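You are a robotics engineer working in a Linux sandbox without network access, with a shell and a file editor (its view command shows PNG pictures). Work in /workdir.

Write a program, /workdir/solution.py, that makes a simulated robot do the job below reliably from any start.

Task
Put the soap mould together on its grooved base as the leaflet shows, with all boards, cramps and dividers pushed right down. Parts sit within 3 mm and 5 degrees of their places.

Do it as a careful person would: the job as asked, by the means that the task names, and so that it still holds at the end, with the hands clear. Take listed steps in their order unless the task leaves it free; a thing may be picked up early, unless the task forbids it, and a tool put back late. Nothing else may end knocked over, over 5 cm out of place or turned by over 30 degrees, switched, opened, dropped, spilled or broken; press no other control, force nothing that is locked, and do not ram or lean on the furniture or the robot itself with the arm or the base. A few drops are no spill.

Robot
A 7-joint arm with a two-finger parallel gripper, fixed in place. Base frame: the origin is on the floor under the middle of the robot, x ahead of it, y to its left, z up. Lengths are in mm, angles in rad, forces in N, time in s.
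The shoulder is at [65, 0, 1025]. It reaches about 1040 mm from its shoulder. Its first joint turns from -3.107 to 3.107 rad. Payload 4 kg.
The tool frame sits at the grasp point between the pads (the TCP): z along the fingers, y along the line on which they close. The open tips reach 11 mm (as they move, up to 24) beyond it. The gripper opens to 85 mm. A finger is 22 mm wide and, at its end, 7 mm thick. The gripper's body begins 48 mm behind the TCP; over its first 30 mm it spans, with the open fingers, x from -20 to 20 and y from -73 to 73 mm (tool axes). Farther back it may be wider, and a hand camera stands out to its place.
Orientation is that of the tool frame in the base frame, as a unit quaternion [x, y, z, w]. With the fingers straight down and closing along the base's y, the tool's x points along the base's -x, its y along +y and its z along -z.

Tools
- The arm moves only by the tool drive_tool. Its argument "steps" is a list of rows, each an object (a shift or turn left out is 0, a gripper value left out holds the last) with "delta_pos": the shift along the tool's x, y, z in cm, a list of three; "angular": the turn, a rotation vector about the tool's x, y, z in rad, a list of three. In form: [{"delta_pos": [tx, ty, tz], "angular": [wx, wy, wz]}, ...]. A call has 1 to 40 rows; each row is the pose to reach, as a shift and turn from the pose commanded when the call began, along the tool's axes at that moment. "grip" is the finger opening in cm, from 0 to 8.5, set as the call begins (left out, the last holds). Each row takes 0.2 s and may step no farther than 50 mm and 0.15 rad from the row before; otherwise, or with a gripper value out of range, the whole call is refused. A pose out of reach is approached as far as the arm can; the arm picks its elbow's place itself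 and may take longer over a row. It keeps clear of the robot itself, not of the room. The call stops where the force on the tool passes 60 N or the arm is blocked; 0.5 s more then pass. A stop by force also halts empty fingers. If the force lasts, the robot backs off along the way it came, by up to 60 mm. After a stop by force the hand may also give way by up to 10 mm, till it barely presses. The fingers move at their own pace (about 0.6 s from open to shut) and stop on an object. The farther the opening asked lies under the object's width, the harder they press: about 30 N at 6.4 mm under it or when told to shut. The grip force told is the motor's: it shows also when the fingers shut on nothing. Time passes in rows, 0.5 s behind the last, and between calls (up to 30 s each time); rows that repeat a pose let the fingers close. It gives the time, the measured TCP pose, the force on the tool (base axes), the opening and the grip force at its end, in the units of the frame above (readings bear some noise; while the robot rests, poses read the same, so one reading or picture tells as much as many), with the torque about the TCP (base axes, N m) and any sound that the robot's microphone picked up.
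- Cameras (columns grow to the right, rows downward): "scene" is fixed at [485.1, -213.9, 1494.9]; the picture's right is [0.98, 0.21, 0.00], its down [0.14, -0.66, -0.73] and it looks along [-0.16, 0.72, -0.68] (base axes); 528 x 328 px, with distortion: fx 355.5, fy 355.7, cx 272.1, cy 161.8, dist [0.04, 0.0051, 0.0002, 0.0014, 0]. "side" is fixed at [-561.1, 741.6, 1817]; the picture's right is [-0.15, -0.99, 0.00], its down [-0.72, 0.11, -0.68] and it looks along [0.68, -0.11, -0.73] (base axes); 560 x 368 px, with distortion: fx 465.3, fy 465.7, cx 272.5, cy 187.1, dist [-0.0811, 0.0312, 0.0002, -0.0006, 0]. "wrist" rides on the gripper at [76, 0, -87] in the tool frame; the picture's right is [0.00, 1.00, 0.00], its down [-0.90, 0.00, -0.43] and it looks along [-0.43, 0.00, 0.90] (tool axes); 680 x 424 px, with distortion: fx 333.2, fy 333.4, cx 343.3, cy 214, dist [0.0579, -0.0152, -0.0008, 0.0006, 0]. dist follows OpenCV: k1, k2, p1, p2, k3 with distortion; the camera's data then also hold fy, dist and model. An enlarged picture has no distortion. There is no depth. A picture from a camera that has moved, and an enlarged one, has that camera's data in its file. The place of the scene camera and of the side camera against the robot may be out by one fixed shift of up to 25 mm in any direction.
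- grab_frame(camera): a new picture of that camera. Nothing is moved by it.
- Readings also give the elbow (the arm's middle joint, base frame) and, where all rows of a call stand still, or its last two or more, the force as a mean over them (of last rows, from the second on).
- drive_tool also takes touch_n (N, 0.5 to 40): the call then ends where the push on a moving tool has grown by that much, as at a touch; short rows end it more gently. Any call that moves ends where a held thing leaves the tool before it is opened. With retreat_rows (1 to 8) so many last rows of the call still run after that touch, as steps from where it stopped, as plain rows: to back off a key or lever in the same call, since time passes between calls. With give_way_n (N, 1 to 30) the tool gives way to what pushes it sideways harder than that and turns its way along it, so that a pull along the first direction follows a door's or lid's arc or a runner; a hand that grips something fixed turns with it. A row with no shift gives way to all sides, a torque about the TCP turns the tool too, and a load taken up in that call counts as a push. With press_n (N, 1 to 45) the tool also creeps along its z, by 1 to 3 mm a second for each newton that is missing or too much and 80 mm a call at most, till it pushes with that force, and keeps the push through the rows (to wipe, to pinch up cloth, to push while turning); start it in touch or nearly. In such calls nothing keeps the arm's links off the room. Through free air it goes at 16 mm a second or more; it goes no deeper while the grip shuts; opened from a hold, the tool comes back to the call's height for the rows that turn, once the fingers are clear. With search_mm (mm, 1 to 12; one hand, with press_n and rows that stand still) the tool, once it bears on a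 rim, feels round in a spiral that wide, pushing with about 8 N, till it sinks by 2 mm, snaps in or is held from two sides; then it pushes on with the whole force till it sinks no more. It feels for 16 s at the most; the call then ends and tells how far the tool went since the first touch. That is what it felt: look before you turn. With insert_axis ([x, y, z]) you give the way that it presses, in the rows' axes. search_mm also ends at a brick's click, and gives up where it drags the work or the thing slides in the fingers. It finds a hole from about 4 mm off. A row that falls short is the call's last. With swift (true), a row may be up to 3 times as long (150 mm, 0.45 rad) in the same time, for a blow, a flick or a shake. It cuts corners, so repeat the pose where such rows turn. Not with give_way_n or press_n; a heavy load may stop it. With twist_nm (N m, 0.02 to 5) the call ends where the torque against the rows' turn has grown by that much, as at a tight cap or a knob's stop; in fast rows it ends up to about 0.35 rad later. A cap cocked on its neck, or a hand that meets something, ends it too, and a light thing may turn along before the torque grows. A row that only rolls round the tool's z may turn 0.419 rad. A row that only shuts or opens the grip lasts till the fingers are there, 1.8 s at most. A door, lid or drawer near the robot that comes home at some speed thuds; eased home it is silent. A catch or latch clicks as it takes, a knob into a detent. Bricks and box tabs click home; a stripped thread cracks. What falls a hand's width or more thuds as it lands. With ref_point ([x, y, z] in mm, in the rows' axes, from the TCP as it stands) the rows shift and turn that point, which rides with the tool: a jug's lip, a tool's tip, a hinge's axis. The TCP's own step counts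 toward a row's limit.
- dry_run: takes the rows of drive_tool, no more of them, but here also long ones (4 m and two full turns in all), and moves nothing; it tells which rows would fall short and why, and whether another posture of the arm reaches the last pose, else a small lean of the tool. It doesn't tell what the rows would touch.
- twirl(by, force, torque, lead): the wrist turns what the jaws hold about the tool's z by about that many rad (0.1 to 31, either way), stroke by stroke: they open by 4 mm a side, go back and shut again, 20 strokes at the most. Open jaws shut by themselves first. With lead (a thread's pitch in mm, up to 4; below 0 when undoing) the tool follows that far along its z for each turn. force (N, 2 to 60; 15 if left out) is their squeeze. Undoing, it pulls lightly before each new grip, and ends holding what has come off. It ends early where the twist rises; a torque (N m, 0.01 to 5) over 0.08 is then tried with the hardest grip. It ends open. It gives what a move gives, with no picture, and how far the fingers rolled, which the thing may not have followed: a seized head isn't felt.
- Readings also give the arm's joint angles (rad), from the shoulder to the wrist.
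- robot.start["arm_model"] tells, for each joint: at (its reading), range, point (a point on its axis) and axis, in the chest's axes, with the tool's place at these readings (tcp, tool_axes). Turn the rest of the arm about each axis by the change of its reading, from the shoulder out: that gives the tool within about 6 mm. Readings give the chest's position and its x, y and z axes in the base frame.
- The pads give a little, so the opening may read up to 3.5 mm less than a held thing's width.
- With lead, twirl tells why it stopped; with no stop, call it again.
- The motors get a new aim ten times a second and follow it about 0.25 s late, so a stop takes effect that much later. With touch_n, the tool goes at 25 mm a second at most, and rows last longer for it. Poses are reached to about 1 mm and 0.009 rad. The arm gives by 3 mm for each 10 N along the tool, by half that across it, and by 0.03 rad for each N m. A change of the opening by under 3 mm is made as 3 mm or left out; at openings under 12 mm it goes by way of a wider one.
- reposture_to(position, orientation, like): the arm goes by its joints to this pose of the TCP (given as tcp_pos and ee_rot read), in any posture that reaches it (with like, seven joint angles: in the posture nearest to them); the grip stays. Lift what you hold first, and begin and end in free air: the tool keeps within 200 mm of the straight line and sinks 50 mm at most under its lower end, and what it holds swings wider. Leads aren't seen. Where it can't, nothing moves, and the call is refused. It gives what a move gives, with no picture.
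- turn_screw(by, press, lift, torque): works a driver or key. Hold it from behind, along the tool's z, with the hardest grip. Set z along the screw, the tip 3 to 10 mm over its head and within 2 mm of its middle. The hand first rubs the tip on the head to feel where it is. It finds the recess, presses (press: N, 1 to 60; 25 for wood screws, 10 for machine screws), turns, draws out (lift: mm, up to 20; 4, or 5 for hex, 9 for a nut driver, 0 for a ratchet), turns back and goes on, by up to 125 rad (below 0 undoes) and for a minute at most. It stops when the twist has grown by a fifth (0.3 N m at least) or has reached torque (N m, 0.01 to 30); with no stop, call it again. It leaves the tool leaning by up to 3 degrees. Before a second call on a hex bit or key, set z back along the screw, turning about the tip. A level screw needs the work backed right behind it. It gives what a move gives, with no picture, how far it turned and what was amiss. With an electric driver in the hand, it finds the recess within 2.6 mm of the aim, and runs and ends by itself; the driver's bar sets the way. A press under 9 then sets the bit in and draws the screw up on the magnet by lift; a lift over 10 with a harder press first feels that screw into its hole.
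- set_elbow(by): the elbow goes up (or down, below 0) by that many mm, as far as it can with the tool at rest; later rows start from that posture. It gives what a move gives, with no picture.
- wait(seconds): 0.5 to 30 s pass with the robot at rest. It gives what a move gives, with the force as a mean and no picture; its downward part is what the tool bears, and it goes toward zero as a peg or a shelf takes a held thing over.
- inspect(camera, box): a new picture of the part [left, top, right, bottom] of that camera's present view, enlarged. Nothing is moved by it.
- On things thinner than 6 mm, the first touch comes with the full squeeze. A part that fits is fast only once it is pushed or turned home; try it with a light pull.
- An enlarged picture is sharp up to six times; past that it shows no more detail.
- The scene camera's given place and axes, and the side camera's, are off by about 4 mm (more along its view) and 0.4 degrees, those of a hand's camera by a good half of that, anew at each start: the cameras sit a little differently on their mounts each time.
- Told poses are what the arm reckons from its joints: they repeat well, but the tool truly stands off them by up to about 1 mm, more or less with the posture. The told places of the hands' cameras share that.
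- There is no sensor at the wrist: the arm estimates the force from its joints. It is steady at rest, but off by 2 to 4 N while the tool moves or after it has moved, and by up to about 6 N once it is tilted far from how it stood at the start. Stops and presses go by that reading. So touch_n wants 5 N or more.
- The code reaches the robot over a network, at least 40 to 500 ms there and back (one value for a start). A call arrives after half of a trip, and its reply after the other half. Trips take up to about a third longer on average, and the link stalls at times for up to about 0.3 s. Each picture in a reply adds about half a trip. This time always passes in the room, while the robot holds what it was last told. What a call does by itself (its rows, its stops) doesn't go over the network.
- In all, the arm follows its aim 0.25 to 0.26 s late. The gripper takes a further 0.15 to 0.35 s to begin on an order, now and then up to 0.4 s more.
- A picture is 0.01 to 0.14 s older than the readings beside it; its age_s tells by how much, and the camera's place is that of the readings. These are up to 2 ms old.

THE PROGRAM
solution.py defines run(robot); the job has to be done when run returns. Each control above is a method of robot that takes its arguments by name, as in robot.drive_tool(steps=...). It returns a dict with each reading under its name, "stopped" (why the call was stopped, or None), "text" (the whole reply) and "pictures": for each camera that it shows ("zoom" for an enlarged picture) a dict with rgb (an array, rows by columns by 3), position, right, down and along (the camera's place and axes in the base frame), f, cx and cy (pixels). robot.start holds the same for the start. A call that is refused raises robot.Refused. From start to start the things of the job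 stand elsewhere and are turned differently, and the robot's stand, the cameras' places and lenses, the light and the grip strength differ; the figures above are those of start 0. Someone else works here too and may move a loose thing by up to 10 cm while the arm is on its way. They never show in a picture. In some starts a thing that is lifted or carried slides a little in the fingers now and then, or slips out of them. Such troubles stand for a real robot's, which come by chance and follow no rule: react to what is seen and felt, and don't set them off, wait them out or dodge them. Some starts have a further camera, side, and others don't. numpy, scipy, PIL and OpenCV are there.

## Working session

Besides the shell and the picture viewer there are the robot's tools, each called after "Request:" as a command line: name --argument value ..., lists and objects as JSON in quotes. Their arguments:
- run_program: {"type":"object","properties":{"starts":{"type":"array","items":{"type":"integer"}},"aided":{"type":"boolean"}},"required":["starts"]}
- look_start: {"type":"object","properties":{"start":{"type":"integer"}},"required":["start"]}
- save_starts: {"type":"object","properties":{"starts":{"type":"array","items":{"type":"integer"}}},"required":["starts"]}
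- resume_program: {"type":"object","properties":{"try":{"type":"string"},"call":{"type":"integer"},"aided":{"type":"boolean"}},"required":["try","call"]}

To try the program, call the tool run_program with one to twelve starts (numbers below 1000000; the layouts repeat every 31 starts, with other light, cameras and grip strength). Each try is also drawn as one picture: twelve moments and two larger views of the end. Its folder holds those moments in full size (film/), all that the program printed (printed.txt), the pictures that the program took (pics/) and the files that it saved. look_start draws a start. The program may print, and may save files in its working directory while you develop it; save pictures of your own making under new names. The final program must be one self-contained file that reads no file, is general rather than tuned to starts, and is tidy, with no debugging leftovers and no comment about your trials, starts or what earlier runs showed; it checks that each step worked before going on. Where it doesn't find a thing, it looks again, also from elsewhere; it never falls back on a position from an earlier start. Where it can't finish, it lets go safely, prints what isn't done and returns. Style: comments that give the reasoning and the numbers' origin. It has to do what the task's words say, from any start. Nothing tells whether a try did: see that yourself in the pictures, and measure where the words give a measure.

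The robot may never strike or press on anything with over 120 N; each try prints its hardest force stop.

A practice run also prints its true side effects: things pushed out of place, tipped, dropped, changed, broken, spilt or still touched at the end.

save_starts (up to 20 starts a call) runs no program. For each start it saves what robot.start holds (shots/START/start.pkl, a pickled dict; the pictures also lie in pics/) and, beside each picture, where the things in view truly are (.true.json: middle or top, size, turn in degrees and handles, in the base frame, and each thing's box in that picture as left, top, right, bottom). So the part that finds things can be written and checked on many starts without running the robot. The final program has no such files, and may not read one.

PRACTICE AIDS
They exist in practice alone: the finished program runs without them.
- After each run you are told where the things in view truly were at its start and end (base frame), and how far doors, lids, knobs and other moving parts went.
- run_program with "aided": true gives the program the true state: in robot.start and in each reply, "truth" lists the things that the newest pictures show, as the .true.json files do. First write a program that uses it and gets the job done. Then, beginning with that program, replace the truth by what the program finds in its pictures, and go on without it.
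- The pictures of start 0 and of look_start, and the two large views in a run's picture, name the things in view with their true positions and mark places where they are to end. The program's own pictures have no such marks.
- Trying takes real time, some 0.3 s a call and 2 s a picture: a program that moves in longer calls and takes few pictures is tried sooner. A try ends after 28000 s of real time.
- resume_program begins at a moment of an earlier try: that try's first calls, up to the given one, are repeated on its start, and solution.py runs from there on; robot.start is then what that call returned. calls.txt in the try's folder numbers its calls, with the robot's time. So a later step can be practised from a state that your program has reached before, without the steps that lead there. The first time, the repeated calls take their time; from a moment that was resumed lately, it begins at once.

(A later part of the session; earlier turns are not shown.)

```bash
cd /workdir && cat src/f_bench.py
```

```text
# ---------------------------------------------------------------------------------------------
# The bench: what stands where
# ---------------------------------------------------------------------------------------------

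# Expected errors, per axis in mm and rad.
POSTURE = spread(0.5, 0.0015)                       # of a told pose of the hand
STANDING = (5, 5, 0.1, 1e-3, 1e-3, 0.03)            # of a part on the bench, in a survey
CLOSE_UP = (1, 1, 0.02, 1e-4, 1e-4, 0.008)          # of the same, from look to look
FALLEN = spread(1.5, 0.02)                          # of a part that may lie in any way
SEATED = (0.3, 0.3, 0.1, 0.004, 0.001, 0.003)       # of a part in the mould, from look to look
PROUD = (0.3, 0.3, 1.5, 0.004, 0.012, 0.003)        # of the same, if it may not be right down
HELD = (0.5, 0.4, 0.4, 0.002, 0.012, 0.004)         # of a part between the pads
SEEN = 0.5              # a part in its place has a support of 0.6 to 0.9, a wrong place under 0.45
LOOK_DOWN = 0.445       # the pitch of the hand at which its camera looks straight down


def leans(part):
    """The steps by which a fallen part may tip about its foot once it is let go."""
    steps = lattice(roll=(0.07, 0.035), pitch=(0.07, 0.035))
    steps[:, :3] = np.cross(steps[:, 3:], (0, 0, np.ptp(part.corners[:, 2]) / 2))
    return steps


class Bench:
    def __init__(self, arm, seats):
        self.arm, self.seats = arm, seats
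        pictures = arm.robot.start["pictures"]
        self.hand = Link(arm.pose)
        self.mount = Link(inverse(arm.pose) @ camera_pose(pictures["wrist"]), spread(2.5, 0.005))
        # The fixed camera is aimed at the work, which lies about a hand's length under the shoulder.
        scene = camera_pose(pictures["scene"])
        ahead = (arm.shoulder[2] - 250 - scene[2, 3]) / scene[2, 2]
        self.bearing = arm.polar(shift(*carry(scene, (0, 0, ahead))) @ DOWN)[0]
        self.top = self.scene = self.base = self.holder = self.held = self.ground = None
        self.loose, self.fallen = [], set()
        self.failed = []        # poses of the tool at which a grasp came to nothing
        self.surveys = itertools.count()

    @property
    def seated(self):
        return [seat.part for seat in self.seats if seat.part]

    @property
    def missing(self):
        """The shapes of the kit whose place isn't known."""
        shapes = [seat.shape for seat in self.seats if not seat.part]
        for part in self.loose:
            shapes.remove(part.shape)
        return shapes

    @property
    def level(self):
        return self.top.value[2, 3]

    @property
    def mould(self):
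        return [self.base] + self.seated

    @property
    def highest(self):
        return max(body.corners[:, 2].max() for body in self.but(self.held))

    @property
    def clear_height(self):
        """How high over the shoulder the empty hand passes all known things."""
        return self.highest + 70 - self.arm.shoulder[2] if self.base else 0

    def but(self, *bodies):
        """All known bodies but these."""
        known = self.mould + self.loose + [self.holder, self.held]
        return [body for body in known if body and body not in bodies]

    def settle(self, seat, part):
        """Takes a part to be right down in a seat, wherever it has wandered within its play."""
        wandered = difference(self.base.pose @ seat.place, part.pose) * (1, 1, 0, 0, 0, 1)
        part.attach(self.base.links, seat.place @ offset(wandered), SEATED)
        seat.part, self.loose = part, [other for other in self.loose if other is not part]

    def lay(self, part, place):
        """Takes a part to lie anyhow at a place. Its link's axes are the bench's own."""
        part.attach([self.top], inverse(self.top.value) @ place, FALLEN, pose(place[:3, :3].T, part.shape.middle))
        self.fallen.add(part)
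        return part

    def take(self, part, grasp):
        """Takes a part to be held. The pads square it up crosswise, and leave it as it is between them."""
        planned = inverse(grasp.tool) @ grasp.pivot
        within = difference(planned, inverse(self.arm.pose) @ part.pose @ grasp.pivot) * (1, 0, 1, 0, 1, 0)
        part.attach([self.hand], planned @ offset(within) @ inverse(grasp.pivot), HELD, grasp.pivot)
        self.loose.remove(part)
        self.held = part

    def open_seats(self, shape):
        return [seat for seat in self.seats if seat.shape is shape and not seat.part]

    def seat_under(self, part):
        """The open seat that a part has already entered, if any."""
        return next((seat for seat in self.open_seats(part.shape) if seat.takes(self.base, part)), None)

    def on_base(self, part):
        points = carry(part.pose, part.shape.outline) * (1, 1, 0) + (0, 0, self.level + 8)
        return clearance(BASE, self.base.pose, points) < -3

    def next_parts(self, shape):
        """The loose parts to go on with, for seats of this shape. Any that has fallen onto the base
        or against something comes first, from the top down; one that lies flat can wait for room."""
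        parts = [part for part in self.loose if part.shape is shape]
        urgent = [part for part in self.fallen.intersection(self.loose)
                  if (part in parts or self.on_base(part) and not self.seat_under(part))
                  and part.corners[:, 2].max() > self.level + part.shape.width + 4]
        if urgent:
            return [max(urgent, key=lambda part: (not self.seat_under(part), part.corners[:, 2].mean()))]
        return [part for part in parts if part.upright] or parts

    def straddled(self, part):
        """Whether the open fingers stand on both sides of a part."""
        return clearance(part.shape, part.pose, [carry(self.arm.pose, (0, 0, Hand(self.arm.opening).tip - 2))]) < 3

    def tool_for(self, place):
        """The tool's pose that brings the held part to a place."""
        return place @ inverse(chained(self.held.links[1:])[-1])

    def look(self):
        picture = self.arm.robot.grab_frame(camera="wrist")["pictures"]["wrist"]
        # The camera's told place is finer than the reading of the tool's pose.
        self.hand.value = self.arm.pose = camera_pose(picture) @ inverse(self.mount.expected)
        return View(picture, [Link(self.arm.pose, POSTURE), self.mount], [self.arm.hand])

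    def enlarge(self, whole, points, times):
        """The part of a view round these points, enlarged by so many times at the most."""
        pixels = whole.project(points)[0]
        share = np.clip((np.ptp(pixels, axis=0) / whole.size).max(), 1 / times, 1)
        half = (whole.size * share / 2).astype(int)
        middle = np.clip((pixels.min(0) + pixels.max(0)) // 2, half, whole.size - half).astype(int)
        camera, screens = ("scene", self.arm.limbs) if whole is self.scene else ("wrist", [self.arm.hand])
        reply = self.arm.robot.inspect(camera=camera, box=np.r_[middle - half, middle + half].tolist())
        picture = reply["pictures"]["zoom"]
        aside = Link(inverse(camera_pose(whole.picture)) @ camera_pose(picture))
        return View(picture, whole.links + [aside], screens)

    # -- Surveys ------------------------------------------------------------------------------

    def view_from(self, bearing, distance, height, yaw=0.0, pitch=LOOK_DOWN):
        """A view from so far round from the shoulder, so far out and at least so high over it."""
        arm = self.arm
        z = arm.shoulder[2] + max(height, self.clear_height)
        with contextlib.suppress(OutOfReach):       # a view from near there does as well
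            if arm.pose[2, 3] < z - 50:
                arm.swing(shift(z=z - 30 - arm.pose[2, 3]) @ arm.pose)
            arm.untwist()
            arm.swing(arm.from_polar(bearing, distance, z, yaw, 0, pitch), opening=None if self.scene else 85)
        return self.look()

    def look_round(self, *bodies):
        """Enlarged views of some bodies from their left and right, and by the fixed camera."""
        corners = np.concatenate([body.corners for body in bodies])
        bearing, distance = self.arm.polar(shift(*corners.mean(0)) @ DOWN)[:2]
        frame = corners + 25 * np.sign(corners - corners.mean(0))
        views = [self.enlarge(self.view_from(bearing + aside / distance, distance - 90, -50), frame, 3)
                 for aside in (130, -130)]
        return views + [self.enlarge(self.scene, frame, 6)]

    def survey(self):
        """Finds the base and the parts. A view covers about 600 by 300 mm, so two arcs
        of them cover the arm's reach; if something is missing, more views are taken."""
        height = max(50, self.clear_height)
        stops = [(b, 420, height) for b in (0.75, 0.25, -0.25, -0.75)]
        stops += [(b, 650, height) for b in (-0.75, -0.25, 0.25, 0.75)]
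        if not self.scene:
            # Views with the hand turned far both ways tell how the camera truly sits on it.
            stops += [(0.25, 600, 15, 1.3, 0.2), (-0.25, 600, 15, -1.3, 0.2)]
        more = [(b, 780, height) for b in (0.55, 1.0)] + [(b, 560, height) for b in (1.1, 0.5, 0, -0.5, -1.1)]
        more += [(b, 300, height) for b in (-0.7, 0, 0.7)]
        views, middle = [], self.bearing + 0.2 * np.sin(2.4 * next(self.surveys))      # each time from elsewhere
        for round_ in (stops, more):
            views += [self.view_from(middle + bearing, *rest) for bearing, *rest in round_]
            if self.find_base(views):
                self.find_parts(views)
                if not self.missing:
                    break
        if not self.base or support(views, [self.base], self.but(self.base))[0] < SEEN:
            raise Trouble("the base is not to be seen")
        self.bearing = self.arm.polar(self.base.pose @ DOWN)[0]
        if not self.scene:
            self.ground = Ground(views, self.level, self.but())
            self.top.expect(self.top.value, spread(0.7, 0.002))
            self.place_scene_camera()
        self.loose = [part for part in self.loose if part not in self.fallen or self.examine(part)]

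    def place_scene_camera(self):
        """The fixed camera may be 30 mm off its told place; the known things tell where it is."""
        picture = self.arm.robot.grab_frame(camera="scene")["pictures"]["scene"]
        link = Link(inverse(self.top.value) @ camera_pose(picture), spread(15, 0.007))
        self.scene, bodies = View(picture, [self.top, link], self.arm.limbs), self.but()
        steps = lattice(x=(42, 1.5), y=(42, 1.5), z=(30, 10))
        link.value = link.value @ offset(search([self.scene], bodies, link, steps)[0])
        fit([self.scene], bodies, [link], reach=4)
        views = [self.enlarge(self.scene, np.concatenate([body.corners for body in some]), 6)
                 for some in (bodies, [self.base])]
        fit(views, bodies, [link], reach=2)

    def adjust(self, views, bodies, reach):
        """Fits the bodies, and with them the errors in the told poses of the views."""
        links = [body.link for body in bodies] + [view.links[0] for view in views]
        fit(views, bodies, links, self.but(*bodies), reach)

    def calibrate(self, views, bodies, reach):
        """The same, and the bench's height and the camera's place on the hand as well. The
        finger pads, which the camera sees, tie it to the tool."""
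        fingers = Link(np.eye(4), spread(0.3, 0.002))
        pads = [Body(PAD, [fingers, Link(shift(0, sign * (self.arm.opening + PAD.width) / 2,
                                               Hand(self.arm.opening).tip - PAD.height))])
                for sign in (-1, 1)]
        own = [View(view.picture, [self.mount]) for view in views[::4]]
        links = [body.link for body in bodies] + [view.links[0] for view in views]
        fit(own, pads, [self.mount], reach=3)
        fit(views + own, bodies + pads, links + [self.top, self.mount, fingers], reach=reach)

    def find_base(self, views):
        if self.base:
            self.adjust(views, self.mould, 3)
            if support(views, [self.base], self.seated)[0] > SEEN:
                return True
        # The bench's height is unknown at first: the one at which the views agree is taken.
        levels = [self.level] if self.base else self.arm.shoulder[2] - np.arange(230, 340, 8)
        faces = [face for z in levels for face in top_faces(views, BASE.length, BASE.width, z + BASE.height)]
        for _, face in sorted(faces, key=lambda face: -face[0])[:4]:
            place = face @ shift(z=-BASE.height)
            if self.base:
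                if abs(wrap(heading(place) - heading(self.base.pose))) > np.pi / 2:
                    place = place @ HALF_TURN
                self.base.link.expect(inverse(self.top.value) @ place, STANDING)
                base = self.base
                self.adjust(views, [base], 4)
            else:
                self.top = Link(shift(*place[:3, 3]), (0.01, 0.01, 10, 1e-3, 1e-3, 1e-5))
                base = self.stand(BASE, place)
                self.calibrate(views, [base], 6)
            if support(views, [base], self.seated)[0] > SEEN:
                self.base = base
                return True
        return False

    def stand(self, shape, place):
        return Body(shape, [self.top, Link(inverse(self.top.value) @ place, STANDING)])

    def find_parts(self, views):
        """First the parts that clearly stand, the long ones before the short ones that would also
        match a stretch of them. Then those that lie as they did, and the rest among the edges left over."""
        lain, self.loose = self.fallen.intersection(self.loose), []
        for shape in sorted(set(self.missing), key=lambda shape: -shape.length):
            self.accept(views, self.standing(views, shape), SEEN + 0.15)
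        self.find_holder(views)
        (self.adjust if self.scene else self.calibrate)(views, self.but(), 2)
        self.accept(views, [part for part in lain if self.refit(views, part, leans(part))], SEEN + 0.1)
        for shape in self.missing:
            self.find_stray(views, shape)
        for seat in self.seats:
            if seat.part and support(views, [seat.part], self.but(seat.part))[0] < SEEN:
                part, seat.part = seat.part, None
                if not self.find_stray(views, seat.shape):      # it is only hidden, then
                    seat.part = part

    def standing(self, views, shape):
        """Guesses at a part that stands on the bench or, if it is a divider, in the holder."""
        white = shape in DIVIDERS
        z = self.level + shape.height + RACK_FLOOR * white
        for face in top_faces(views, shape.length, shape.width, z, white, 8):
            body = self.stand(shape, face[1] @ shift(z=-shape.height))
            fit(views, [body], [body.link], self.but(), 3)
            if shape.one_sided:
                face_grooves(views, body)
            yield body

    def entered(self, views, shape):
        """Guesses at a part that stands on its way into an open seat."""
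        for seat in self.open_seats(shape):
            half = (seat.gates[0] - seat.floor) / 2
            body = self.lay(Body(shape, [self.top]), self.base.pose @ seat.place @ shift(z=half))
            step = search(views, [body], body.link, lattice(z=(half + 1, 0.5)), self.but())[0]
            body.link.expect(body.link.value @ offset(step), FALLEN)
            self.refit(views, body, leans(body)[::2])
            yield body

    def lying(self, views, shape):
        """Guesses at a part that lies anyhow, on the bench or on other things. None has fallen before
        the first survey, and what wasn't bare bench then is no part: the leaflet has drawings of them."""
        if not self.ground:
            return
        others, room_at, places = self.but(), self.ground.room([]), []

        def over_bench(points):
            return room_at(points) > 5

        def rests(place, mm):
            points = carry(place, shape.outline)
            gaps = [points[:, 2].min() - self.level] + [clearance(body.shape, body.pose, points) for body in others]
            return abs(min(gaps)) < mm and over_bench(carry(place, [shape.middle]))

        for place in leaning_places(views, shape, self.level, over_bench):
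            apart = [np.linalg.norm(carry(place - other, shape.middle)) for other in places]
            if len(places) < 8 and min(apart, default=99) > 4 and rests(place, 10):
                places.append(place)
        for place in (*places, *flat_places(views, shape, self.level)):
            body = self.lay(Body(shape, [self.top]), place)
            fit(views, [body], [body.link], others, 3)
            if rests(body.pose, 4):
                yield body

    def accept(self, views, guesses, least):
        """Takes the best guesses for missing parts, and tells whether there were any."""
        count = len(self.loose)
        rated = [(*support(views, [body], self.but(), 0.5), body) for body in guesses]
        for shown, amount, body in sorted(rated, key=lambda entry: (0.45 - entry[0]) * entry[1]):
            if (body.shape in self.missing and shown > least and amount > 12
                    and not any(body.overlaps(other) for other in self.but())):
                self.loose.append(body)
        return len(self.loose) > count

    def find_stray(self, views, shape):
        views = [view.without(self.but()) for view in views]
        return shape in self.missing and (self.accept(views, self.standing(views, shape), SEEN + 0.15)
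                                          or self.accept(views, [*self.entered(views, shape),
                                                                 *self.lying(views, shape)], SEEN + 0.1))

    def find_holder(self, views):
        """The holder is where it was, or stands across the dividers with each of them in a slot."""
        places = [body.pose @ turn(z=np.pi / 2) @ shift(x, 0, -RACK_FLOOR)
                  for body in self.loose if body.shape in DIVIDERS for x in RACK_X]
        guesses = [self.stand(HOLDER, place) for place in places[:len(RACK_X)]] + [self.holder] * bool(self.holder)
        others = self.but(self.holder)
        for guess in guesses:
            fit(views, [guess], [guess.link], others, 3)
        self.holder = max(guesses, key=lambda guess: support(views, [guess], others)[0], default=None)

    def refit(self, views, body, steps):
        """Fits a body anew after each of these steps of its link, and keeps the best outcome if that
        shows in the views. Long edges leave a board free to roll, so one fit may well go astray."""
        link, others, rated = body.link, self.but(body), []
        last, error = link.value, link.spread
        for step in steps:
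            link.expect(last @ offset(step), spread(8, 0.1))
            for reach in (7, 1.5):
                fit(views, [body], [link], others, reach)
            shown, amount = support(views, [body], others, 0.6)
            rated.append(((shown - SEEN) * amount, link.value))
        score, best = max(rated, key=lambda entry: entry[0])
        link.expect(best if score > 2 else last, error)
        return score > 2

    def examine(self, part):
        """Measures a fallen part in enlarged views from both sides. Only these show by its grooves
        and slots which way round it lies; an end board is alike both ways up."""
        views = self.look_round(part)
        part.attach([], part.pose, FALLEN, shift(*part.shape.middle))
        flips = np.pi * np.eye(4, 6, 3)
        rounds = flips, lattice(y=(6, 6), roll=(0.4, 0.2)), lattice(x=(30, 10)), flips
        found = [self.refit(views, part, steps) for steps in rounds]
        if part.shape is END and part.pose[2, 2] < 0:
            part.link.value = part.link.value @ turn(y=np.pi)
        self.lay(part, part.pose)
        return any(found)

    # -- Close looks --------------------------------------------------------------------------

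    def look_at(self, *bodies):
        """The hand's camera lies in a held part's plane, and tells best where it is crosswise. The
        fixed camera sees it from aside, with its height and pitch."""
        wrist = self.look()
        corners = np.concatenate([body.corners for body in bodies])
        return [wrist, self.enlarge(self.scene, corners + 12 * np.sign(corners - corners.mean(0)), 6)]

    def track(self, views, bodies, *lattices):
        """Fits bodies where they were last known; the first carries the rest. It is moved by a step
        of each lattice only if that matches the pictures clearly better. Tells whether it is there."""
        first, links, others = bodies[0].link, [body.link for body in bodies], self.but(*bodies)
        if bodies[0] is not self.held:      # the bench seems to move as the error of the told pose changes
            links.append(self.top)

        def state():
            return first.expected, [link.value for link in links]

        def restore(expected, values):
            first.expected = expected
            for link, value in zip(links, values):
                link.value = value

        def settle():
            fit(views, bodies, links, others, 1.0)
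            shown, amount = support(views, bodies, others)
            return shown * (amount > 3), state()

        before, guess = state(), first.value
        shown, best = settle()
        for steps in lattices:
            restore(*before)
            first.value = guess
            step, gain = search(views, bodies, first, steps, others)
            if gain > 2:
                guess = guess @ offset(step)
        if guess is not before[1][0]:
            first.expect(guess, first.spread)
            moved = settle()
            if moved[0] > shown + 0.03:
                shown, best = moved
        restore(*(best if shown > SEEN else before))
        return shown > SEEN

    def see_part(self, part):
        views = self.look_at(part) if part in self.fallen else [self.look()]
        part.link.spread = np.array(FALLEN if part in self.fallen else CLOSE_UP)
        if not (self.track(views, [part], lattice(x=(5, 0.5), y=(4, 0.5), yaw=(0.015, 0.005)))
                or part in self.fallen and self.refit(views, part, leans(part))):
            raise Trouble(f"the {part.shape.name} is no longer where it was")

    def see_mould(self, views):
        self.base.link.expect(self.base.link.value, CLOSE_UP)
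        for seat in self.seats:
            if seat.part:
                self.settle(seat, seat.part)
        steps = lattice(x=(4, 0.5), y=(4, 0.5), yaw=(0.012, 0.004))
        # All but the base and the sides may be riding up with a divider that is being lifted.
        if not (self.track(views, self.mould, steps) or self.track(views, self.mould[:3], steps)):
            raise Trouble("the base is no longer where it was")

    def see_seated(self, views, seat):
        """How far each end of the part in a seat stands proud."""
        part = seat.part
        part.link.spread = np.array(PROUD)
        self.track(views, [part] + self.but(part, self.holder, *self.loose), lattice(z=(12, 0.5), pitch=(0.05, 0.005)))
        if support(views, [part], self.but(part))[0] < SEEN - 0.1:
            raise Trouble(f"the {part.shape.name} is not in its place")
        return carry(inverse(self.base.pose) @ part.pose, part.shape.feet)[:, 2] - seat.floor

    def see_held(self, views):
        """A part may slide and turn between the pads: its long edges tell how far down and round,
        and then its ends how far along."""
        if self.arm.empty:
            raise Trouble(f"the {self.held.shape.name} is not in the fingers")
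        steps = lattice(z=(25, 0.5), pitch=(0.2, 0.005)), lattice(x=(20, 0.25), z=(1.5, 0.5), pitch=(0.015, 0.005))
        if not (self.track(views, [self.held], *steps)
                or self.refit(views, self.held, lattice(z=(8, 8), pitch=(1.3, 0.065)))):
            raise Trouble(f"the {self.held.shape.name} has shifted in the fingers")
```

```bash
cd /workdir && cat src/0_head.py src/a_poses.py src/b_shapes.py src/e_arm.py
```

```text
"""Puts the soap mould together on its grooved base, in the leaflet's order: the two long sides,
the two ends, the two cramps, the long divider and the three short ones.

The kit's shapes are known, and every place comes from fitting their edges to pictures. The hand's
camera surveys the bench. Each part is then taken by its top, measured as it sits between the
fingers, lined up against its neighbours as they really sit, lowered in short strokes, and pressed
till it is seen to be right down. Whatever goes otherwise raises Trouble: the hand is freed, the
bench is surveyed anew, a part that has fallen is set up again, and the job goes on from there.
"""

import contextlib
import copy
import functools
import itertools

import cv2
import numpy as np
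from scipy import ndimage
from scipy.spatial import cKDTree
from scipy.spatial.transform import Rotation


# ---------------------------------------------------------------------------------------------
# Poses: 4 x 4 matrices, in mm and rad
# ---------------------------------------------------------------------------------------------

def pose(axes, place):
    out = np.eye(4)
    out[:3, :3], out[:3, 3] = axes, place
    return out


def shift(x=0.0, y=0.0, z=0.0):
    return pose(np.eye(3), (x, y, z))


def turn(x=0.0, y=0.0, z=0.0):
    return pose(cv2.Rodrigues(np.array([x, y, z], float))[0], 0.0)


def offset(six):
    """The pose for a shift and a rotation vector; `difference` is its inverse."""
    return shift(*six[:3]) @ turn(*six[3:])


def inverse(a):
    return pose(a[:3, :3].T, -a[:3, :3].T @ a[:3, 3])


def difference(a, b):
    """Shift and rotation vector that lead from pose a to pose b, in a's axes."""
    step = inverse(a) @ b
    return np.r_[step[:3, 3], Rotation.from_matrix(step[:3, :3]).as_rotvec()]


def carry(a, points):
    return np.asarray(points) @ a[:3, :3].T + a[:3, 3]


def heading(a):
    return np.arctan2(a[1, 0], a[0, 0])


def wrap(angle):
    return (angle + np.pi) % (2 * np.pi) - np.pi


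HALF_TURN = turn(z=np.pi)


# ---------------------------------------------------------------------------------------------
# The kit
# ---------------------------------------------------------------------------------------------

ALL = (-999.0, 999.0)


def around(middle, width):
    return middle - width / 2, middle + width / 2


class Shape:
    """A block with square cuts, each given by its ranges in x, y and z.

    The origin is the middle of the underside; x runs along the block, y across it and z up.
    A board that is grooved on one face has that face toward +y.
    """

    def __init__(self, name, size, cuts=(), one_sided=False):
        self.name, self.one_sided = name, one_sided
        self.core = self        # the block, from the top down, that fingers can hold
        self.length, self.width, self.height = size
        limits = [around(0, self.length), around(0, self.width), (0, self.height)]
        planes = [np.unique(np.clip([limits[a]] + [cut[a] for cut in cuts], *limits[a]))
                  for a in range(3)]
        middles = [(p[1:] + p[:-1]) / 2 for p in planes]
        solid = np.ones([len(m) for m in middles], bool)
        for cut in cuts:
            solid[np.ix_(*[(m > low) & (m < high) for m, (low, high) in zip(middles, cut)])] = False
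        self.corners = np.array(list(itertools.product(*limits)))
        self.middle = self.corners.mean(0)
        self.feet = np.outer((1, -1), (self.length / 2, 0, 0))
        self.edges = np.array(list(self._creases(planes, solid)))
        self.boxes = np.array(list(self._boxes(planes, solid)))
        self.outline = np.concatenate([np.linspace(a, b, 2 + int(np.linalg.norm(b - a) / 4))
                                       for a, b in self.edges])

    def landmarks(self):
        """A few points on the longer edges, with the edges' directions and the outer faces that
        they lie in, and a few points inside the shape."""
        points, along = [], []
        for first, last in self.edges[np.ptp(self.edges, axis=1).max(1) > 30]:
            count = int(np.ceil(np.sqrt(np.linalg.norm(last - first) / 6)))
            points += list(np.linspace(first, last, 2 * count + 1)[1::2])
            along += [last - first] * count
        points = np.array(points)
        outward = np.isclose(points, self.corners[-1]) * 1.0 - np.isclose(points, self.corners[0])
        inside = self.middle + lattice(x=(0.42, 0.21), z=(0.3, 0.3))[:, :3] * (self.length, 0, self.height)
        return points, np.array(along), outward, inside[[clearance(self, np.eye(4), [p]) <= 0 for p in inside]]

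    @staticmethod
    def _creases(planes, solid):
        """A line of the grid is an edge where one or three of the four cells round it are solid."""
        for a, b, c in ((0, 1, 2), (1, 2, 0), (2, 0, 1)):
            cells = np.pad(solid, 1).transpose(a, b, c)
            for j, k in itertools.product(range(len(planes[b])), range(len(planes[c]))):
                creased = cells[:, j:j + 2, k:k + 2].sum((1, 2)) % 2
                for run in np.flatnonzero(np.diff(creased)).reshape(-1, 2):
                    edge = np.empty((2, 3))
                    edge[:, a], edge[:, b], edge[:, c] = planes[a][run], planes[b][j], planes[c][k]
                    yield edge

    @staticmethod
    def _boxes(planes, solid):
        """A few boxes, each as large as it can be, that fill the shape."""
        solid = np.pad(solid, 1)
        left = solid.copy()
        while left.any():
            box = np.argwhere(left)[0] + [[0], [1]]
            for step in np.eye(6, dtype=int).reshape(6, 2, 3) * [[-1], [1]]:
                while solid[tuple(map(slice, *box + step))].all():
                    box += step
            left[tuple(map(slice, *box))] = False
            yield [[planes[a][corner[a] - 1] for a in range(3)] for corner in box]


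# The kit's sizes, as measured in enlarged pictures. Every joint has about 1 mm of play.
SIDE_Y = 62.0           # the base's grooves, from its middle line
GROOVE_FLOOR = 15.0     # their floor, over the base's underside
END_X = 122.5           # the sides' upright grooves, from their middle
CRAMP_X = 147.0         # the sides' notches
NOTCH_FLOOR = 54.0      # their floor, over the side's underside
CRAMP_LEG = 24.0        # how far a cramp's legs reach under its bar
CRAMP_SPAN = 139.0      # the room between them
SLOT_X = (-59.0, 0.0, 59.0)               # the long divider's slots
SLOT_DEPTH = 35.0
RACK_X = (-67.5, -22.5, 22.5, 67.5)       # the holder's slots
RACK_FLOOR = 8.0

BASE = Shape("base", (360, 176, 22),
             [(around(0, 327.4), around(s * SIDE_Y, 15), (GROOVE_FLOOR, 99)) for s in (-1, 1)])
SIDE = Shape("long side", (326, 14, 62),
             [(around(s * END_X, 15), (2, 99), ALL) for s in (-1, 1)]
             + [(around(s * CRAMP_X, 17), ALL, (NOTCH_FLOOR, 99)) for s in (-1, 1)], one_sided=True)
END = Shape("short end", (119, 14, 55), [(around(0, 5), (0, 99), ALL)], one_sided=True)
CRAMP = Shape("cramp", (169, 16, 44), [(around(0, CRAMP_SPAN), ALL, (-9, CRAMP_LEG))])
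LONG = Shape("long divider", (243, 4, 70), [(around(x, 5), ALL, (SLOT_DEPTH - 0.5, 99)) for x in SLOT_X])
SHORT = Shape("short divider", (109, 4, 70), [(around(0, 5), ALL, (-9, SLOT_DEPTH + 0.5))])
HOLDER = Shape("holder", (180, 90, 30), [(around(x, 5), ALL, (RACK_FLOOR, 99)) for x in RACK_X])
CRAMP.core = Shape("bar of a cramp", (CRAMP.length, CRAMP.width, CRAMP.height - CRAMP_LEG))
DIVIDERS = (LONG, SHORT)
TIGHT = (CRAMP, LONG, SHORT)    # these drag in their joints with 5 to 20 N, both in and out

LIMB = Shape("upper arm or forearm", (100, 100, 460))
PAD = Shape("finger pad", (22, 6.5, 37.5))
TIP_RADIUS = 4.0        # the corners of its tip are rounded, so the edges across them aren't there
PAD.edges = PAD.edges[(PAD.edges[:, 0, 2] == 0) | (PAD.edges[:, 0, 1] == PAD.edges[:, 1, 1])]


class Hand:
    """The gripper at some opening, as boxes in the tool frame."""

    def __init__(self, opening):
        pad = opening / 2
        # The tips swing on an arc, from 11 mm beyond the TCP when open to 24 mm when shut.
        self.tip = 24 - 13 * (opening / 85) ** 3
        finger = np.array([[(-11, pad, self.tip - 40), (11, pad + 8, self.tip)],
                           [(-11, pad, self.tip - 50), (11, pad + 15, self.tip - 17)],
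                           [(-14, pad, self.tip - 60), (14, pad + 26, self.tip - 38)],
                           [(-20, pad, -90), (20, min(pad + 38, 73), self.tip - 48)],
                           [(-20, pad, -90), (20, min(pad + 55, 73), self.tip - 66)]])
        other = np.sort(finger * [1, -1, 1], axis=1)
        body, camera = [(-40, -45, -310), (40, 45, -70)], [(35, -48, -173), (101, 48, -100)]
        self.boxes = np.array([*finger, *other, body, camera])


# ---------------------------------------------------------------------------------------------
# The arm
# ---------------------------------------------------------------------------------------------

class Trouble(Exception):
    """A step didn't go as it should, so what is known of the bench can't be trusted any more."""


class OutOfReach(Trouble):
    """A joint came to its stop, or the arm to the robot's own body."""


DOWN = turn(x=np.pi)    # the fingers down, the camera toward +x
UPPER_ARM, FOREARM, WRIST = 421.0, 314.5, 309.5     # by the arm's model; the last is on to the TCP
REACH = 731.0           # from the shoulder to the wrist, with the elbow all but straight
GIVE = 0.75             # mm by which the tool lags its aim for each newton, as felt in pushes
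WIND = 3.2              # the last joint turns 3.05 rad each way, and the elbow's swing adds the rest


class Arm:
    """`pose` is where the tool is, and `aim` where it was told to be. They differ by up to half
    a millimetre and a quarter of a degree in free air, and by what the arm gives in a touch."""

    def __init__(self, robot):
        self.robot = robot
        first, second = robot.start["arm_model"]["point"][:2]
        self.shoulder = np.add(robot.start["chest position"], (first[0], first[1], second[2]))
        self._read(robot.start)

    def _read(self, reply):
        self.aim = self.pose = pose(Rotation.from_quat(reply["ee_rot"]).as_matrix(), reply["tcp_pos"])
        self.opening, self.force = reply["grip_width"], np.array(reply["ft_force"])
        self.joints, self.elbow = reply["joint angles"], np.array(reply["elbow"])

    @property
    def lag(self):
        """How far the tool is held up by what it pushes on."""
        return self.pose[2, 3] - self.aim[2, 3]

    @property
    def empty(self):
        """Whether the fingers are shut on nothing; on a divider they read 2.5 mm or more."""
        return self.opening < 1.5

    @property
    def hand(self):
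        return Body(Hand(self.opening), [Link(self.pose)])

    @property
    def limbs(self):
        """All of the arm that may stand in a fixed camera's view."""
        out = [self.hand]
        for first, last in ((self.shoulder, self.elbow), (self.elbow, carry(self.pose, (0, 0, -WRIST)))):
            axes = Rotation.align_vectors(last - first, (0, 0, 1))[0].as_matrix()
            out.append(Body(LIMB, [Link(pose(axes, (first + last) / 2) @ shift(z=-LIMB.height / 2))]))
        return out

    def drive(self, goals, opening=None, touch=None, **options):
        """Goes through the poses, one a row. Tells whether a touch of that many newtons ended
        the move; where no touch is expected, a stop is trouble."""
        if opening is not None:
            options["grip"] = float(np.clip(opening, 0, 85)) / 10
        if touch:
            options["touch_n"] = touch
        steps = [difference(self.aim, goal) for goal in goals]
        rows = [{"delta_pos": (step[:3] / 10).tolist(), "angular": step[3:].tolist()} for step in steps]
        reply = self.robot.drive_tool(steps=rows, **options)
        self._read(reply)
        if "out of reach" in reply["text"] or "near the robot's body" in reply["text"]:
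            raise OutOfReach("the arm falls short")
        if not reply["stopped"]:
            self.aim = goals[-1]
        elif not touch:
            raise Trouble(f"the arm stopped ({reply['stopped']})")
        return bool(reply["stopped"])

    def set_opening(self, opening):
        # The gripper may take 0.75 s to begin, hence the rows that stand still.
        self.drive([self.aim] * 4, opening)

    def line(self, goal, pace):
        """The rows of a short move in a straight line, at `pace` mm a row."""
        step = difference(self.aim, goal)
        rows = max(np.linalg.norm(step[:3]) / pace, np.linalg.norm(step[3:]) / 0.08, 1)
        count = min(int(np.ceil(rows)), 40)
        return [self.within_reach(self.aim @ offset(step * (i + 1) / count)) for i in range(count)]

    def straight(self, goal, pace, touch=None):
        return self.drive(self.line(goal, pace), touch=touch)

    def ease_off(self):
        """Takes the push off the tool, so that it doesn't spring ahead as the fingers open."""
        if self.lag > 1.5:
            self.straight(shift(z=self.lag) @ self.aim, 5)

    def polar(self, tool):
        """A pose as bearing and distance from the shoulder, height, the hand's turn against the
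        bearing (about the last joint's angle) and its two tilts."""
        x, y, _ = tool[:3, 3] - self.shoulder
        quaternion = Rotation.from_matrix((tool @ DOWN)[:3, :3]).as_quat()
        yaw = 2 * np.arctan2(quaternion[2], quaternion[3])
        tilts = difference(turn(z=yaw) @ DOWN, tool)[3:5]
        return np.r_[np.arctan2(y, x), np.hypot(x, y), tool[2, 3], wrap(yaw - np.arctan2(y, x)), tilts]

    def from_polar(self, bearing, distance, z, yaw=0.0, roll=0.0, pitch=0.0):
        return (shift(*self.shoulder[:2]) @ turn(z=bearing) @ shift(distance, 0, z)
                @ turn(z=yaw) @ DOWN @ turn(roll, pitch))

    def posture(self, tool):
        """The joint angles for a pose, with the elbow straight up."""
        x, y, z = wrist = carry(tool, (0, 0, -WRIST)) - self.shoulder
        span = np.clip(np.linalg.norm(wrist), 200, REACH)
        bend = np.arccos((span ** 2 - UPPER_ARM ** 2 - FOREARM ** 2) / (2 * UPPER_ARM * FOREARM))
        slant = np.arctan2(np.hypot(x, y), z) - np.angle(UPPER_ARM + FOREARM * np.exp(1j * bend))
        hand = turn(y=-slant - bend) @ turn(z=-np.arctan2(y, x)) @ tool
        return np.array([np.arctan2(y, x), slant, 0, bend, np.arctan2(-hand[1, 2], hand[0, 2]),
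                         np.arccos(hand[2, 2].clip(-1, 1)), np.arctan2(hand[2, 1], hand[2, 0])])

    def lean(self, tool, hinge):
        """The least turn about the x axis of `hinge` that brings the tool's pose within reach:
        its angle, and the turn as it applies to poses in the base frame."""
        angles = np.outer(np.arange(0, 1.2, 0.004), (1, -1)).ravel()
        wrist, shoulder = carry(inverse(hinge), [carry(tool, (0, 0, -WRIST)), self.shoulder])
        across = complex(*wrist[1:]) * np.exp(1j * angles) - complex(*shoulder[1:])
        within = np.hypot(abs(across), wrist[0] - shoulder[0]) <= REACH
        angle = angles[within.argmax() if within.any() else -1]
        return angle, hinge @ turn(x=angle) @ inverse(hinge)

    def within_reach(self, tool):
        """The pose itself or, if it is too far or would bend the wrist to its stop at 2.04 rad,
        the same with the fingers leaning outward."""
        hinge = shift(*tool[:3, 3]) @ turn(z=self.polar(tool)[0] + np.pi / 2)
        tool = self.lean(tool, hinge)[1] @ tool
        return hinge @ turn(x=min(1.97 - self.posture(tool)[5], 0)) @ inverse(hinge) @ tool

    def arc(self, first, last):
        """The rows round the shoulder between two poses in polar form."""
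        def path(shares):
            return [self.within_reach(self.from_polar(*first + (last - first) * s)) for s in shares]

        marks = path(np.linspace(0, 1, 11))
        legs = np.array([difference(a, b) for a, b in zip(marks, marks[1:])]).reshape(-1, 2, 3)
        # A row may make 50 mm and 0.15 rad; the first and last two are shorter, for a soft ride.
        count = int(np.ceil(10 * (np.linalg.norm(legs, axis=2) / (44, 0.125)).max())) + 2
        speeds = np.minimum(3, np.minimum(np.arange(count) + 1, count - np.arange(count)))
        return path(np.cumsum(speeds) / speeds.sum())

    def route(self, start, goals):
        """The rows by way of the goals, without winding the last joint through its stop."""
        first, wound = self.polar(start), self.joints[6] + self.joints[4] * np.cos(self.joints[5])
        first[3] = wound + wrap(first[3] - wound)
        for last in map(self.polar, goals):
            nearest = first[3] + wrap(last[3] - first[3])
            if abs(nearest) < max(WIND, abs(first[3]) + 0.05):
                last[3] = nearest
            yield from self.arc(first, last)
            first = last

    def swing(self, *goals, opening=None, lead=()):
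        """A move through free air by way of the goals, after the rows `lead`."""
        batch = []
        for row in [*lead, *self.route(lead[-1] if lead else self.pose, goals)]:
            if len(batch) == 39 or batch and np.linalg.norm(difference(self.aim, batch[-1])[3:]) > 2.9:
                self.drive(batch, opening)
                batch = []
            batch.append(row)
        self.drive(batch + batch[-1:], opening)
        # The aim is only reckoned, so it is kept from drifting off.
        limit = np.array(spread(0.6, 0.005))
        self.aim = self.pose @ offset(np.clip(difference(self.pose, self.aim), -limit, limit))

    def untwist(self):
        """A swung elbow or a flipped shoulder or wrist doesn't come back by itself, and soon brings
        a joint to its stop. This needs 50 mm of free air under the hand."""
        goal = self.within_reach(shift(z=30) @ self.pose)
        if abs(self.joints - self.posture(goal))[:6].max() > 0.9:
            with contextlib.suppress(self.robot.Refused):
                self._read(self.robot.reposture_to(position=goal[:3, 3].tolist(), like=self.posture(goal).tolist(),
                                                   orientation=Rotation.from_matrix(goal[:3, :3]).as_quat().tolist()))
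```

```bash
cd /workdir && cat src/g_plan.py
```

```text
# ---------------------------------------------------------------------------------------------
# The plan: where each part goes, and how it is held on the way
# ---------------------------------------------------------------------------------------------

RIM = GROOVE_FLOOR + SIDE.height        # the top of the sides and ends, over the base's underside


class Seat:
    """A part's place on the base, and the way down to it.

    `gates` are the heights of the part's foot, from the top down, at which it enters a joint.
    The parts in the seats `bounds` hold it lengthwise, and those in `guides` crosswise. The fingers
    let go `early` by so many mm where they would otherwise meet another part.
    """

    def __init__(self, shape, place, gates, bounds=(), guides=(), early=0.0):
        self.shape, self.place, self.gates, self.floor = shape, place, gates, place[2, 3]
        self.release = self.floor + early
        self.bounds, self.guides = bounds, guides
        self.part = None

    def ways_round(self):
        return [self.place] if self.shape.one_sided else [self.place, self.place @ HALF_TURN]

    def takes(self, base, part):
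        """Whether a loose part stands on the way into this seat; if so, that way round is kept."""
        for place in self.ways_round():
            off = inverse(base.pose @ place) @ part.pose
            misses = abs(carry(off, self.shape.feet) - self.shape.feet)
            if part.upright and misses[:, :2].max() < 15 and misses[:, 2].min() < self.gates[0] - self.floor - 1:
                self.place = place
                return True
        return False

    def bearing_points(self, base, neighbours):
        """The points of this seat's middle line that lie in the neighbours, as drawn and as the
        neighbours really sit within their own play."""
        drawn, real = [], []
        for other in neighbours:
            point = carry(self.place, ((inverse(self.place) @ other.place)[0, 3], 0, 0))
            drawn.append(np.r_[point[:2], RIM])
            real.append(carry(inverse(base.pose) @ other.part.pose @ inverse(other.place), drawn[-1]))
        return carry(inverse(self.place), drawn), carry(inverse(self.place), real)

    def aim(self, base, z):
        """Where the part has to be, with its foot at height z, to pass midway between all."""
        along = across = yaw = 0.0
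        if self.bounds:
            drawn, real = self.bearing_points(base, self.bounds)
            along = (real - drawn)[:, 0].mean()
        if self.guides:
            drawn, real = self.bearing_points(base, self.guides)
            across = real[:, 1].mean()
            if len(self.guides) == 2:
                yaw = (real[1, 1] - real[0, 1]) / (real[1, 0] - real[0, 0])
        return base.pose @ self.place @ shift(along, across, z - self.floor) @ turn(z=yaw)


def leaflet():
    """The leaflet's steps in their order, each a list of seats."""
    def both_ways(place):
        return place, HALF_TURN @ place

    def crosswise(x, z):
        return shift(x, 0, z) @ turn(z=np.pi / 2)

    floor, notch = BASE.height, GROOVE_FLOOR + NOTCH_FLOOR
    sides = [Seat(SIDE, place, [floor]) for place in both_ways(shift(0, -SIDE_Y, GROOVE_FLOOR))]
    ends = [Seat(END, place, [RIM], sides, sides) for place in both_ways(crosswise(END_X, floor))]
    cramps = [Seat(CRAMP, place, [RIM, RIM - CRAMP_LEG], sides, sides, early=3.5)
              for place in both_ways(crosswise(CRAMP_X, notch - CRAMP_LEG))]
    long = [Seat(LONG, shift(z=floor), [RIM], ends, ends)]
    shorts = [Seat(SHORT, crosswise(x, floor), [floor + LONG.height, RIM, floor + SLOT_DEPTH],
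                   sides + 2 * long, long, early=27) for x in SLOT_X]
    return [sides, ends, cramps, long, shorts]


# How far the finger tips reach under a part's top. Only their last 17 mm are slim, and a cramp
# is let go with its top just 16 mm over the end board, which leaves no room for a finger beside it.
DEPTHS = {SIDE: (30, 17), END: (28, 17), CRAMP: (15,), LONG: (28,), SHORT: (25,)}
PITCHES = (0, 0.15, -0.15, 0.3, -0.3, 0.45, -0.45, 0.65)     # of the hand, in the part's plane
GAP = 5.5           # between a part and each open finger
OFF_MIDDLE = 60     # held farther from its middle, a board turns between the pads by its weight


class Grasp:
    """A way to hold a shape; `tool` is the tool's pose in the shape's frame.

    The hand comes over the face toward which `face` turns the shape's z, and shuts along where it
    turns the y. The camera is over the end at `sign` times x, and the fingers stand `x` from the
    middle toward that end. A `skew` turns the hand about the tip of one finger, the other deeper.
    """

    def __init__(self, shape, sign, x, pitch, depth, face=np.eye(4), skew=0.0):
        self.shape, self.x, self.pitch, self.depth = shape, x, pitch, depth
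        core = shape.core
        _, self.width, height = np.ptp(carry(inverse(face), core.corners), axis=0)
        floor = shift(z=shape.height - core.height / 2) @ face @ shift(z=height / 2 - depth)
        edge = shift(y=np.sign(skew) * self.width / 2)
        self.width *= np.cos(skew)
        floor = floor @ edge @ turn(x=skew) @ shift(y=-np.sign(skew) * self.width / 2) @ turn(z=np.pi * (sign < 0))
        rise = (PAD.length / 2 - TIP_RADIUS) * abs(np.sin(pitch)) + TIP_RADIUS * (1 - np.cos(pitch))
        tips = floor @ shift(x, 0, rise) @ DOWN @ turn(y=pitch)
        self.tool = tips @ shift(z=-Hand(self.width).tip)
        self.pivot = pose(floor[:3, :3], carry(tips, (0, 0, -depth / 2)))
        # The hand's way out, for each mm that it draws off the face.
        self.out = face[:3, 2] if face[2, 2] > 0.9 else -tips[:3, 2] / np.cos(pitch)
        self.cost = 12 * abs(pitch) + 60 * abs(skew) + abs(x) / (2 if shape in TIGHT else 6) - depth / 2

    def drawn_out(self, place, by):
        return shift(*place[:3, :3] @ self.out * by)

    def at_pick(self, arm, place):
        """The tool's pose, opening and lean at a part that stands there. Beyond its upright reach
        the hand leans across the part, which then tips toward it as the fingers shut."""
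        tool, hinge, over = place @ self.tool, place @ self.pivot, self.drawn_out(place, self.depth + 10)
        roll = arm.lean(over @ tool, over @ hinge)[0]
        opening = self.width + 2 * GAP + 45 * abs(roll)
        return hinge @ turn(x=roll) @ inverse(hinge) @ tool, opening, roll

    def roll_at(self, arm, place):
        """How far the held part has to lean for the arm to bring its foot there."""
        return arm.lean(place @ self.tool, place)[0]


def grasps(shape, mount):
    """The ways to hold a shape by its top. To tell where it is lengthwise, the camera has to see an
    end, slot or groove of it; over the fingers, the picture spans slopes of -0.63 to 0.09."""
    edges = shape.edges
    marks = edges[(edges[:, 0, 2] == shape.height) & (edges[:, 0, 1] != edges[:, 1, 1]), 0]
    places = [x for x in range(-OFF_MIDDLE, OFF_MIDDLE + 1, 5) if abs(x) < shape.length / 2 - 19]
    for way in itertools.product((1, -1), places, PITCHES, DEPTHS[shape]):
        grasp = Grasp(shape, *way)
        _, down, ahead = carry(inverse(grasp.tool @ mount), marks).T
        if ((down > -0.52 * ahead) & (down < 0)).any():
            yield grasp


def obstacles(bodies, near):
    """The points of the bodies that a hand at this point might touch."""
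    points = np.concatenate([carry(body.pose, body.shape.outline) for body in bodies])
    return points[np.linalg.norm(points - near, axis=1) < 330]


def repetition(bench, tool):
    """A cost for trying a grasp again much as it has failed before."""
    return sum(150 * np.exp(-np.square(difference(tool, failed) / spread(25, 0.3)).sum()) for failed in bench.failed)


def awkwardness(arm, tool, opening, points):
    """A cost that grows as the hand comes within 6 mm of a point and as its last joint nears its stop."""
    room = clearance(Hand(opening), tool, points[points[:, 2] > tool[2, 3] - 45])
    return max(6 - room, 0) ** 2 + 10 * max(abs(arm.polar(tool)[3]) - 2.7, 0)


def choose(bench, seats, parts):
    """The seat to fill next, with the part, grasp and way round for it. Parts are shared out
    among all the open seats, so that the last one isn't left with a part that doesn't suit it."""
    arm, shape = bench.arm, seats[0].shape
    ways = list(grasps(shape, bench.mount.value))
    if bench.straddled(parts[0]):       # the hand can't turn round then
        ways = [grasp for grasp in ways if (inverse(arm.pose) @ parts[0].pose @ grasp.tool)[1, 1] > 0]

    def pick_costs(part):
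        place = part.pose
        points = obstacles(bench.but(part), carry(place, shape.middle))
        for grasp in ways:
            tool, opening, roll = grasp.at_pick(arm, place)
            yield grasp.cost + 60 * abs(roll) + awkwardness(arm, tool, opening, points) + repetition(bench, tool) / 8

    def put_costs(seat, place):
        points = obstacles(bench.but(*parts), carry(place, shape.middle))
        over, low = (place @ shift(z=z - seat.floor) for z in (seat.gates[0] + 8, seat.release + 2))
        for grasp in ways:
            yield (400 * abs(grasp.roll_at(arm, over))
                   + awkwardness(arm, low @ grasp.tool, shape.width + 2 * GAP, points))

    picks, best = {part: list(pick_costs(part)) for part in parts}, {}
    for seat in seats:
        puts = np.array([list(put_costs(seat, bench.base.pose @ place)) for place in seat.ways_round()])
        for part in parts:
            costs = puts + picks[part]
            i, j = np.unravel_index(costs.argmin(), costs.shape)
            best[seat, part] = costs[i, j], picks[part][j], seat, part, ways[j], seat.ways_round()[i]
    shares = [[best[pair] for pair in zip(order, parts)] for order in itertools.permutations(seats)]
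    share = min(shares, key=lambda moves: sum(move[0] for move in moves))
    return min(share, key=lambda move: move[1])[2:]


# ---------------------------------------------------------------------------------------------
# Setting a fallen part up again
#
# The hand can lean by 45 degrees each way, so one grasp turns a part by a quarter. One that lies
# flat is taken by its edges and stood on its end. Then it can be taken by its faces and set upright.
# ---------------------------------------------------------------------------------------------

QUARTERS = np.arange(4) * np.pi / 2
HOPELESS = 400          # a cost; a plain turn comes to about 100, a move that is out of reach to over 400
OVERHEAD = 130.0        # mm; from so high over the bench, clear of all that stands on it, a part is set down


def all_grasps(shape):
    faces = [turn(y=angle) for angle in QUARTERS] + [turn(x=angle) for angle in QUARTERS[1::2]]
    for face in faces:
        length, width, height = np.ptp(carry(inverse(face), shape.core.corners), axis=0)
        by_edges = width > shape.width + 1
        places = np.linspace(-1, 1, 2 * int(np.sqrt(length) / 3.3) + 1) * np.clip(length / 2 - 16, 0, 100)
        depths = (max(height - 3, 5), height + 6) if by_edges else (min(height - 3, 28), 12)
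        skews = (0, 0.3, -0.3) if by_edges else (0,)
        for *way, skew in itertools.product((1, -1), places, (0, 0.4, -0.4, 0.78, -0.78), depths, skews):
            yield Grasp(shape, *way, face, skew)


def strain(bench, tool, opening):
    """A cost that grows as the hand meets the bench, and as the arm nears its limits there or on
    the way up: its reach, the stops of its wrist, and the straight wrist, at which that flips over."""
    arm = bench.arm
    lowest = tool[2, 3] + (Hand(opening).boxes * tool[2, :3]).min(1).sum(1).min()
    total = 8 * max(bench.level - 3 - lowest, 0) ** 2 + 50 * np.arccos(-tool[2, 2].clip(-1, 1)) ** 8
    for at in (tool, shift(z=OVERHEAD) @ tool):
        span = np.linalg.norm(carry(at, (0, 0, -WRIST)) - arm.shoulder)
        *_, twist, bend, spin = arm.posture(at)
        yaw = arm.polar(at)[3]
        excess = [(span + 25 - REACH) / 80, bend - 1.8, abs(yaw) - 2.8]
        excess += [abs(twist) - 1.6, abs(spin) - 2.7, abs(spin - yaw) - 2] if bend > 0.6 else [0.1, abs(yaw) - 2]
        total += 2000 * (np.maximum(excess, 0) ** 2).sum()
    return total


def rests(bench, part):
    """Poses to set a part down in, each with a cost for lack of room and for the work that is left."""
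    arm, shape = bench.arm, part.shape
    room_at, bench_at = bench.ground.room(bench.but(part)), bench.ground.room([])
    arcs = np.array([[arm.from_polar(bench.bearing + bearing, distance, bench.level)[:3, 3]
                      for bearing in np.arange(-1.1, 1.1, 0.03)] for distance in range(490, 670, 15)])

    def on_bench(lie):
        """The best spots, one near, one midway and one far. Should the part topple there, it had
        better not go over the bench's edge."""
        points = carry(lie, shape.landmarks[0] - shape.middle)
        toppled = np.outer((0.7, -0.7), lie[:3, 1]) * np.ptp(points[:, 2])
        for spots in arcs.reshape(3, -1, 3):
            costs = (1500 / (room_at(spots[:, None] + points).min(1).clip(0, 90) + 2)
                     + 50 * (bench_at(spots[:, None] + toppled).min(1) < 5))
            spot = np.argmin(costs + 0.01 * np.linalg.norm(spots - bench.base.pose[:3, 3], axis=1))
            yield costs[spot], shift(*spots[spot]) @ shift(z=-points[:, 2].min()) @ lie @ shift(*-shape.middle)

    def next_strain(tool):
        return min(strain(bench, tool @ turn(z=angle), 20) for angle in (0, np.pi))

    def left_flat(place):
        """It has then to be taken by its edges, with the hand leaning along it."""
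        over = shift(*carry(place, shape.middle) + (0, 0, 25)) @ turn(z=heading(place)) @ DOWN
        return 250 + sum(next_strain(over @ turn(y=pitch)) for pitch in (0.78, -0.78))

    def left_on_end(place):
        """It has then to be taken by its faces, from over its top edge; if it stands on its end
        already, nothing is gained."""
        grasp = Grasp(shape, np.sign(place[2, 0]), 0, -0.78, 20)
        return 60 + 250 * (abs(part.pose[2, 0]) > 0.95) + next_strain(place @ grasp.tool)

    for yaw in np.arange(24) * np.pi / 12:
        yield from on_bench(turn(z=yaw))
        for angle in QUARTERS[1::2]:
            yield from ((cost + left_flat(place), place) for cost, place in on_bench(turn(z=yaw) @ turn(x=angle)))
            if shape not in DIVIDERS:
                yield from ((cost + left_on_end(place), place) for cost, place in on_bench(turn(z=yaw) @ turn(y=angle)))
    if shape in DIVIDERS:
        # A divider won't stand on its end alone, but the gap between an end board and its cramp holds it.
        gap = (END_X + END.width / 2 + CRAMP_X - CRAMP.width / 2) / 2
        for x, yaw, angle in itertools.product((gap, -gap), QUARTERS[1::2], QUARTERS[1::2]):
            place = (bench.base.pose @ shift(x, 0, BASE.height + shape.length / 2) @ turn(z=yaw) @ turn(y=angle)
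                     @ shift(*-shape.middle))
            yield 20 + left_on_end(place), place


def hardship(bench, part, grasp, place):
    """The cost of holding a part in some place: the arm's strain, and the lack of room for the hand."""
    opening = grasp.width + 2 * GAP
    tools = [grasp.drawn_out(place, by) @ place @ grasp.tool for by in (0, grasp.depth + 20)]
    total = strain(bench, tools[0], opening) + repetition(bench, tools[0])
    if total < HOPELESS:
        hand, others = Hand(opening), bench.but(part)
        points = obstacles(others, tools[0][:3, 3])
        room = min(clearance(hand, tool, points) for tool in tools)
        tips = carry(tools[0], [(x, y * (opening / 2 + 7), hand.tip - 1) for x in (-10, 10) for y in (-1, 1)])
        sunk = min(clearance(body.shape, body.pose, tips) for body in others)
        total += 3 * max(4 - room, 0) ** 2 + 30 * min(sunk, 0) ** 2
    return total


def by_cost(option):
    return option[0]


def choose_rest(bench, part, picks, limit=HOPELESS, on_end=0):
    """The best of some grasps, each given with its cost so far, and a pose to set the part down in.
    `on_end` is a further cost for standing the part on its end."""
    places = sorted(((cost + on_end * abs(place[2, 0]), place) for cost, place in rests(bench, part)), key=by_cost)
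    least, best = limit, None
    for first, grasp in sorted(picks, key=by_cost):
        lever = grasp.pivot[:3, 3] - part.shape.middle
        for left, place in itertools.takewhile(lambda rest: first + rest[0] < least, places):
            steady = abs(lever[0]) < OFF_MIDDLE + 10 or place[2, :3] @ lever > OFF_MIDDLE     # balanced, or hanging
            if steady and (place @ grasp.tool)[2, 2] < -0.3:
                total = first + left + hardship(bench, part, grasp, place)
                if total < least:
                    least, best = total, (grasp, place)
    return best


def choose_turn(bench, part):
    """A grasp on a fallen part, and a pose nearer to upright to set it down in."""
    ways = [grasp for grasp in all_grasps(part.shape) if (part.pose @ grasp.tool)[2, 2] < -0.3
            and clearance(Hand(grasp.width + 2 * GAP), grasp.tool, part.shape.outline) > 3]
    return choose_rest(bench, part, [(grasp.cost + hardship(bench, part, grasp, part.pose), grasp) for grasp in ways])


def choose_drag(bench, part):
    """A straight way along the bench, past all other things, to where a part can be taken: in
    the open and about 600 mm from the shoulder, the hand can lean most freely."""
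    others, place = bench.but(part), part.pose
    room_at, points = bench.ground.room(others), carry(place, part.shape.outline[::3])

    def free(way):
        return min(clearance(body.shape, body.pose, points + way) for body in others) > -2.5

    def cost(way):
        off = np.linalg.norm((points.mean(0) + way - bench.arm.shoulder)[:2]) - 600
        room = room_at(points + way)
        return off ** 2 / 300 + abs(np.linalg.norm(way) - 90) / 10 + 300 * (room < 3).mean() - min(room.min(), 40)

    angles = heading(place) + np.arange(24) * np.pi / 12
    rays = [list(itertools.takewhile(free, at_level(np.arange(10, 330, 10) * np.exp(1j * a), 0)))[1:] for a in angles]
    ways = sorted((min(ray, key=cost) for ray in rays if ray), key=cost)
    if not ways:
        raise Trouble(f"the {part.shape.name} lies where it can't be taken")
    way = next((way for way in ways if choose_turn(bench, bench.lay(part, shift(*way) @ place))), ways[0])
    bench.lay(part, place)
    return way
```

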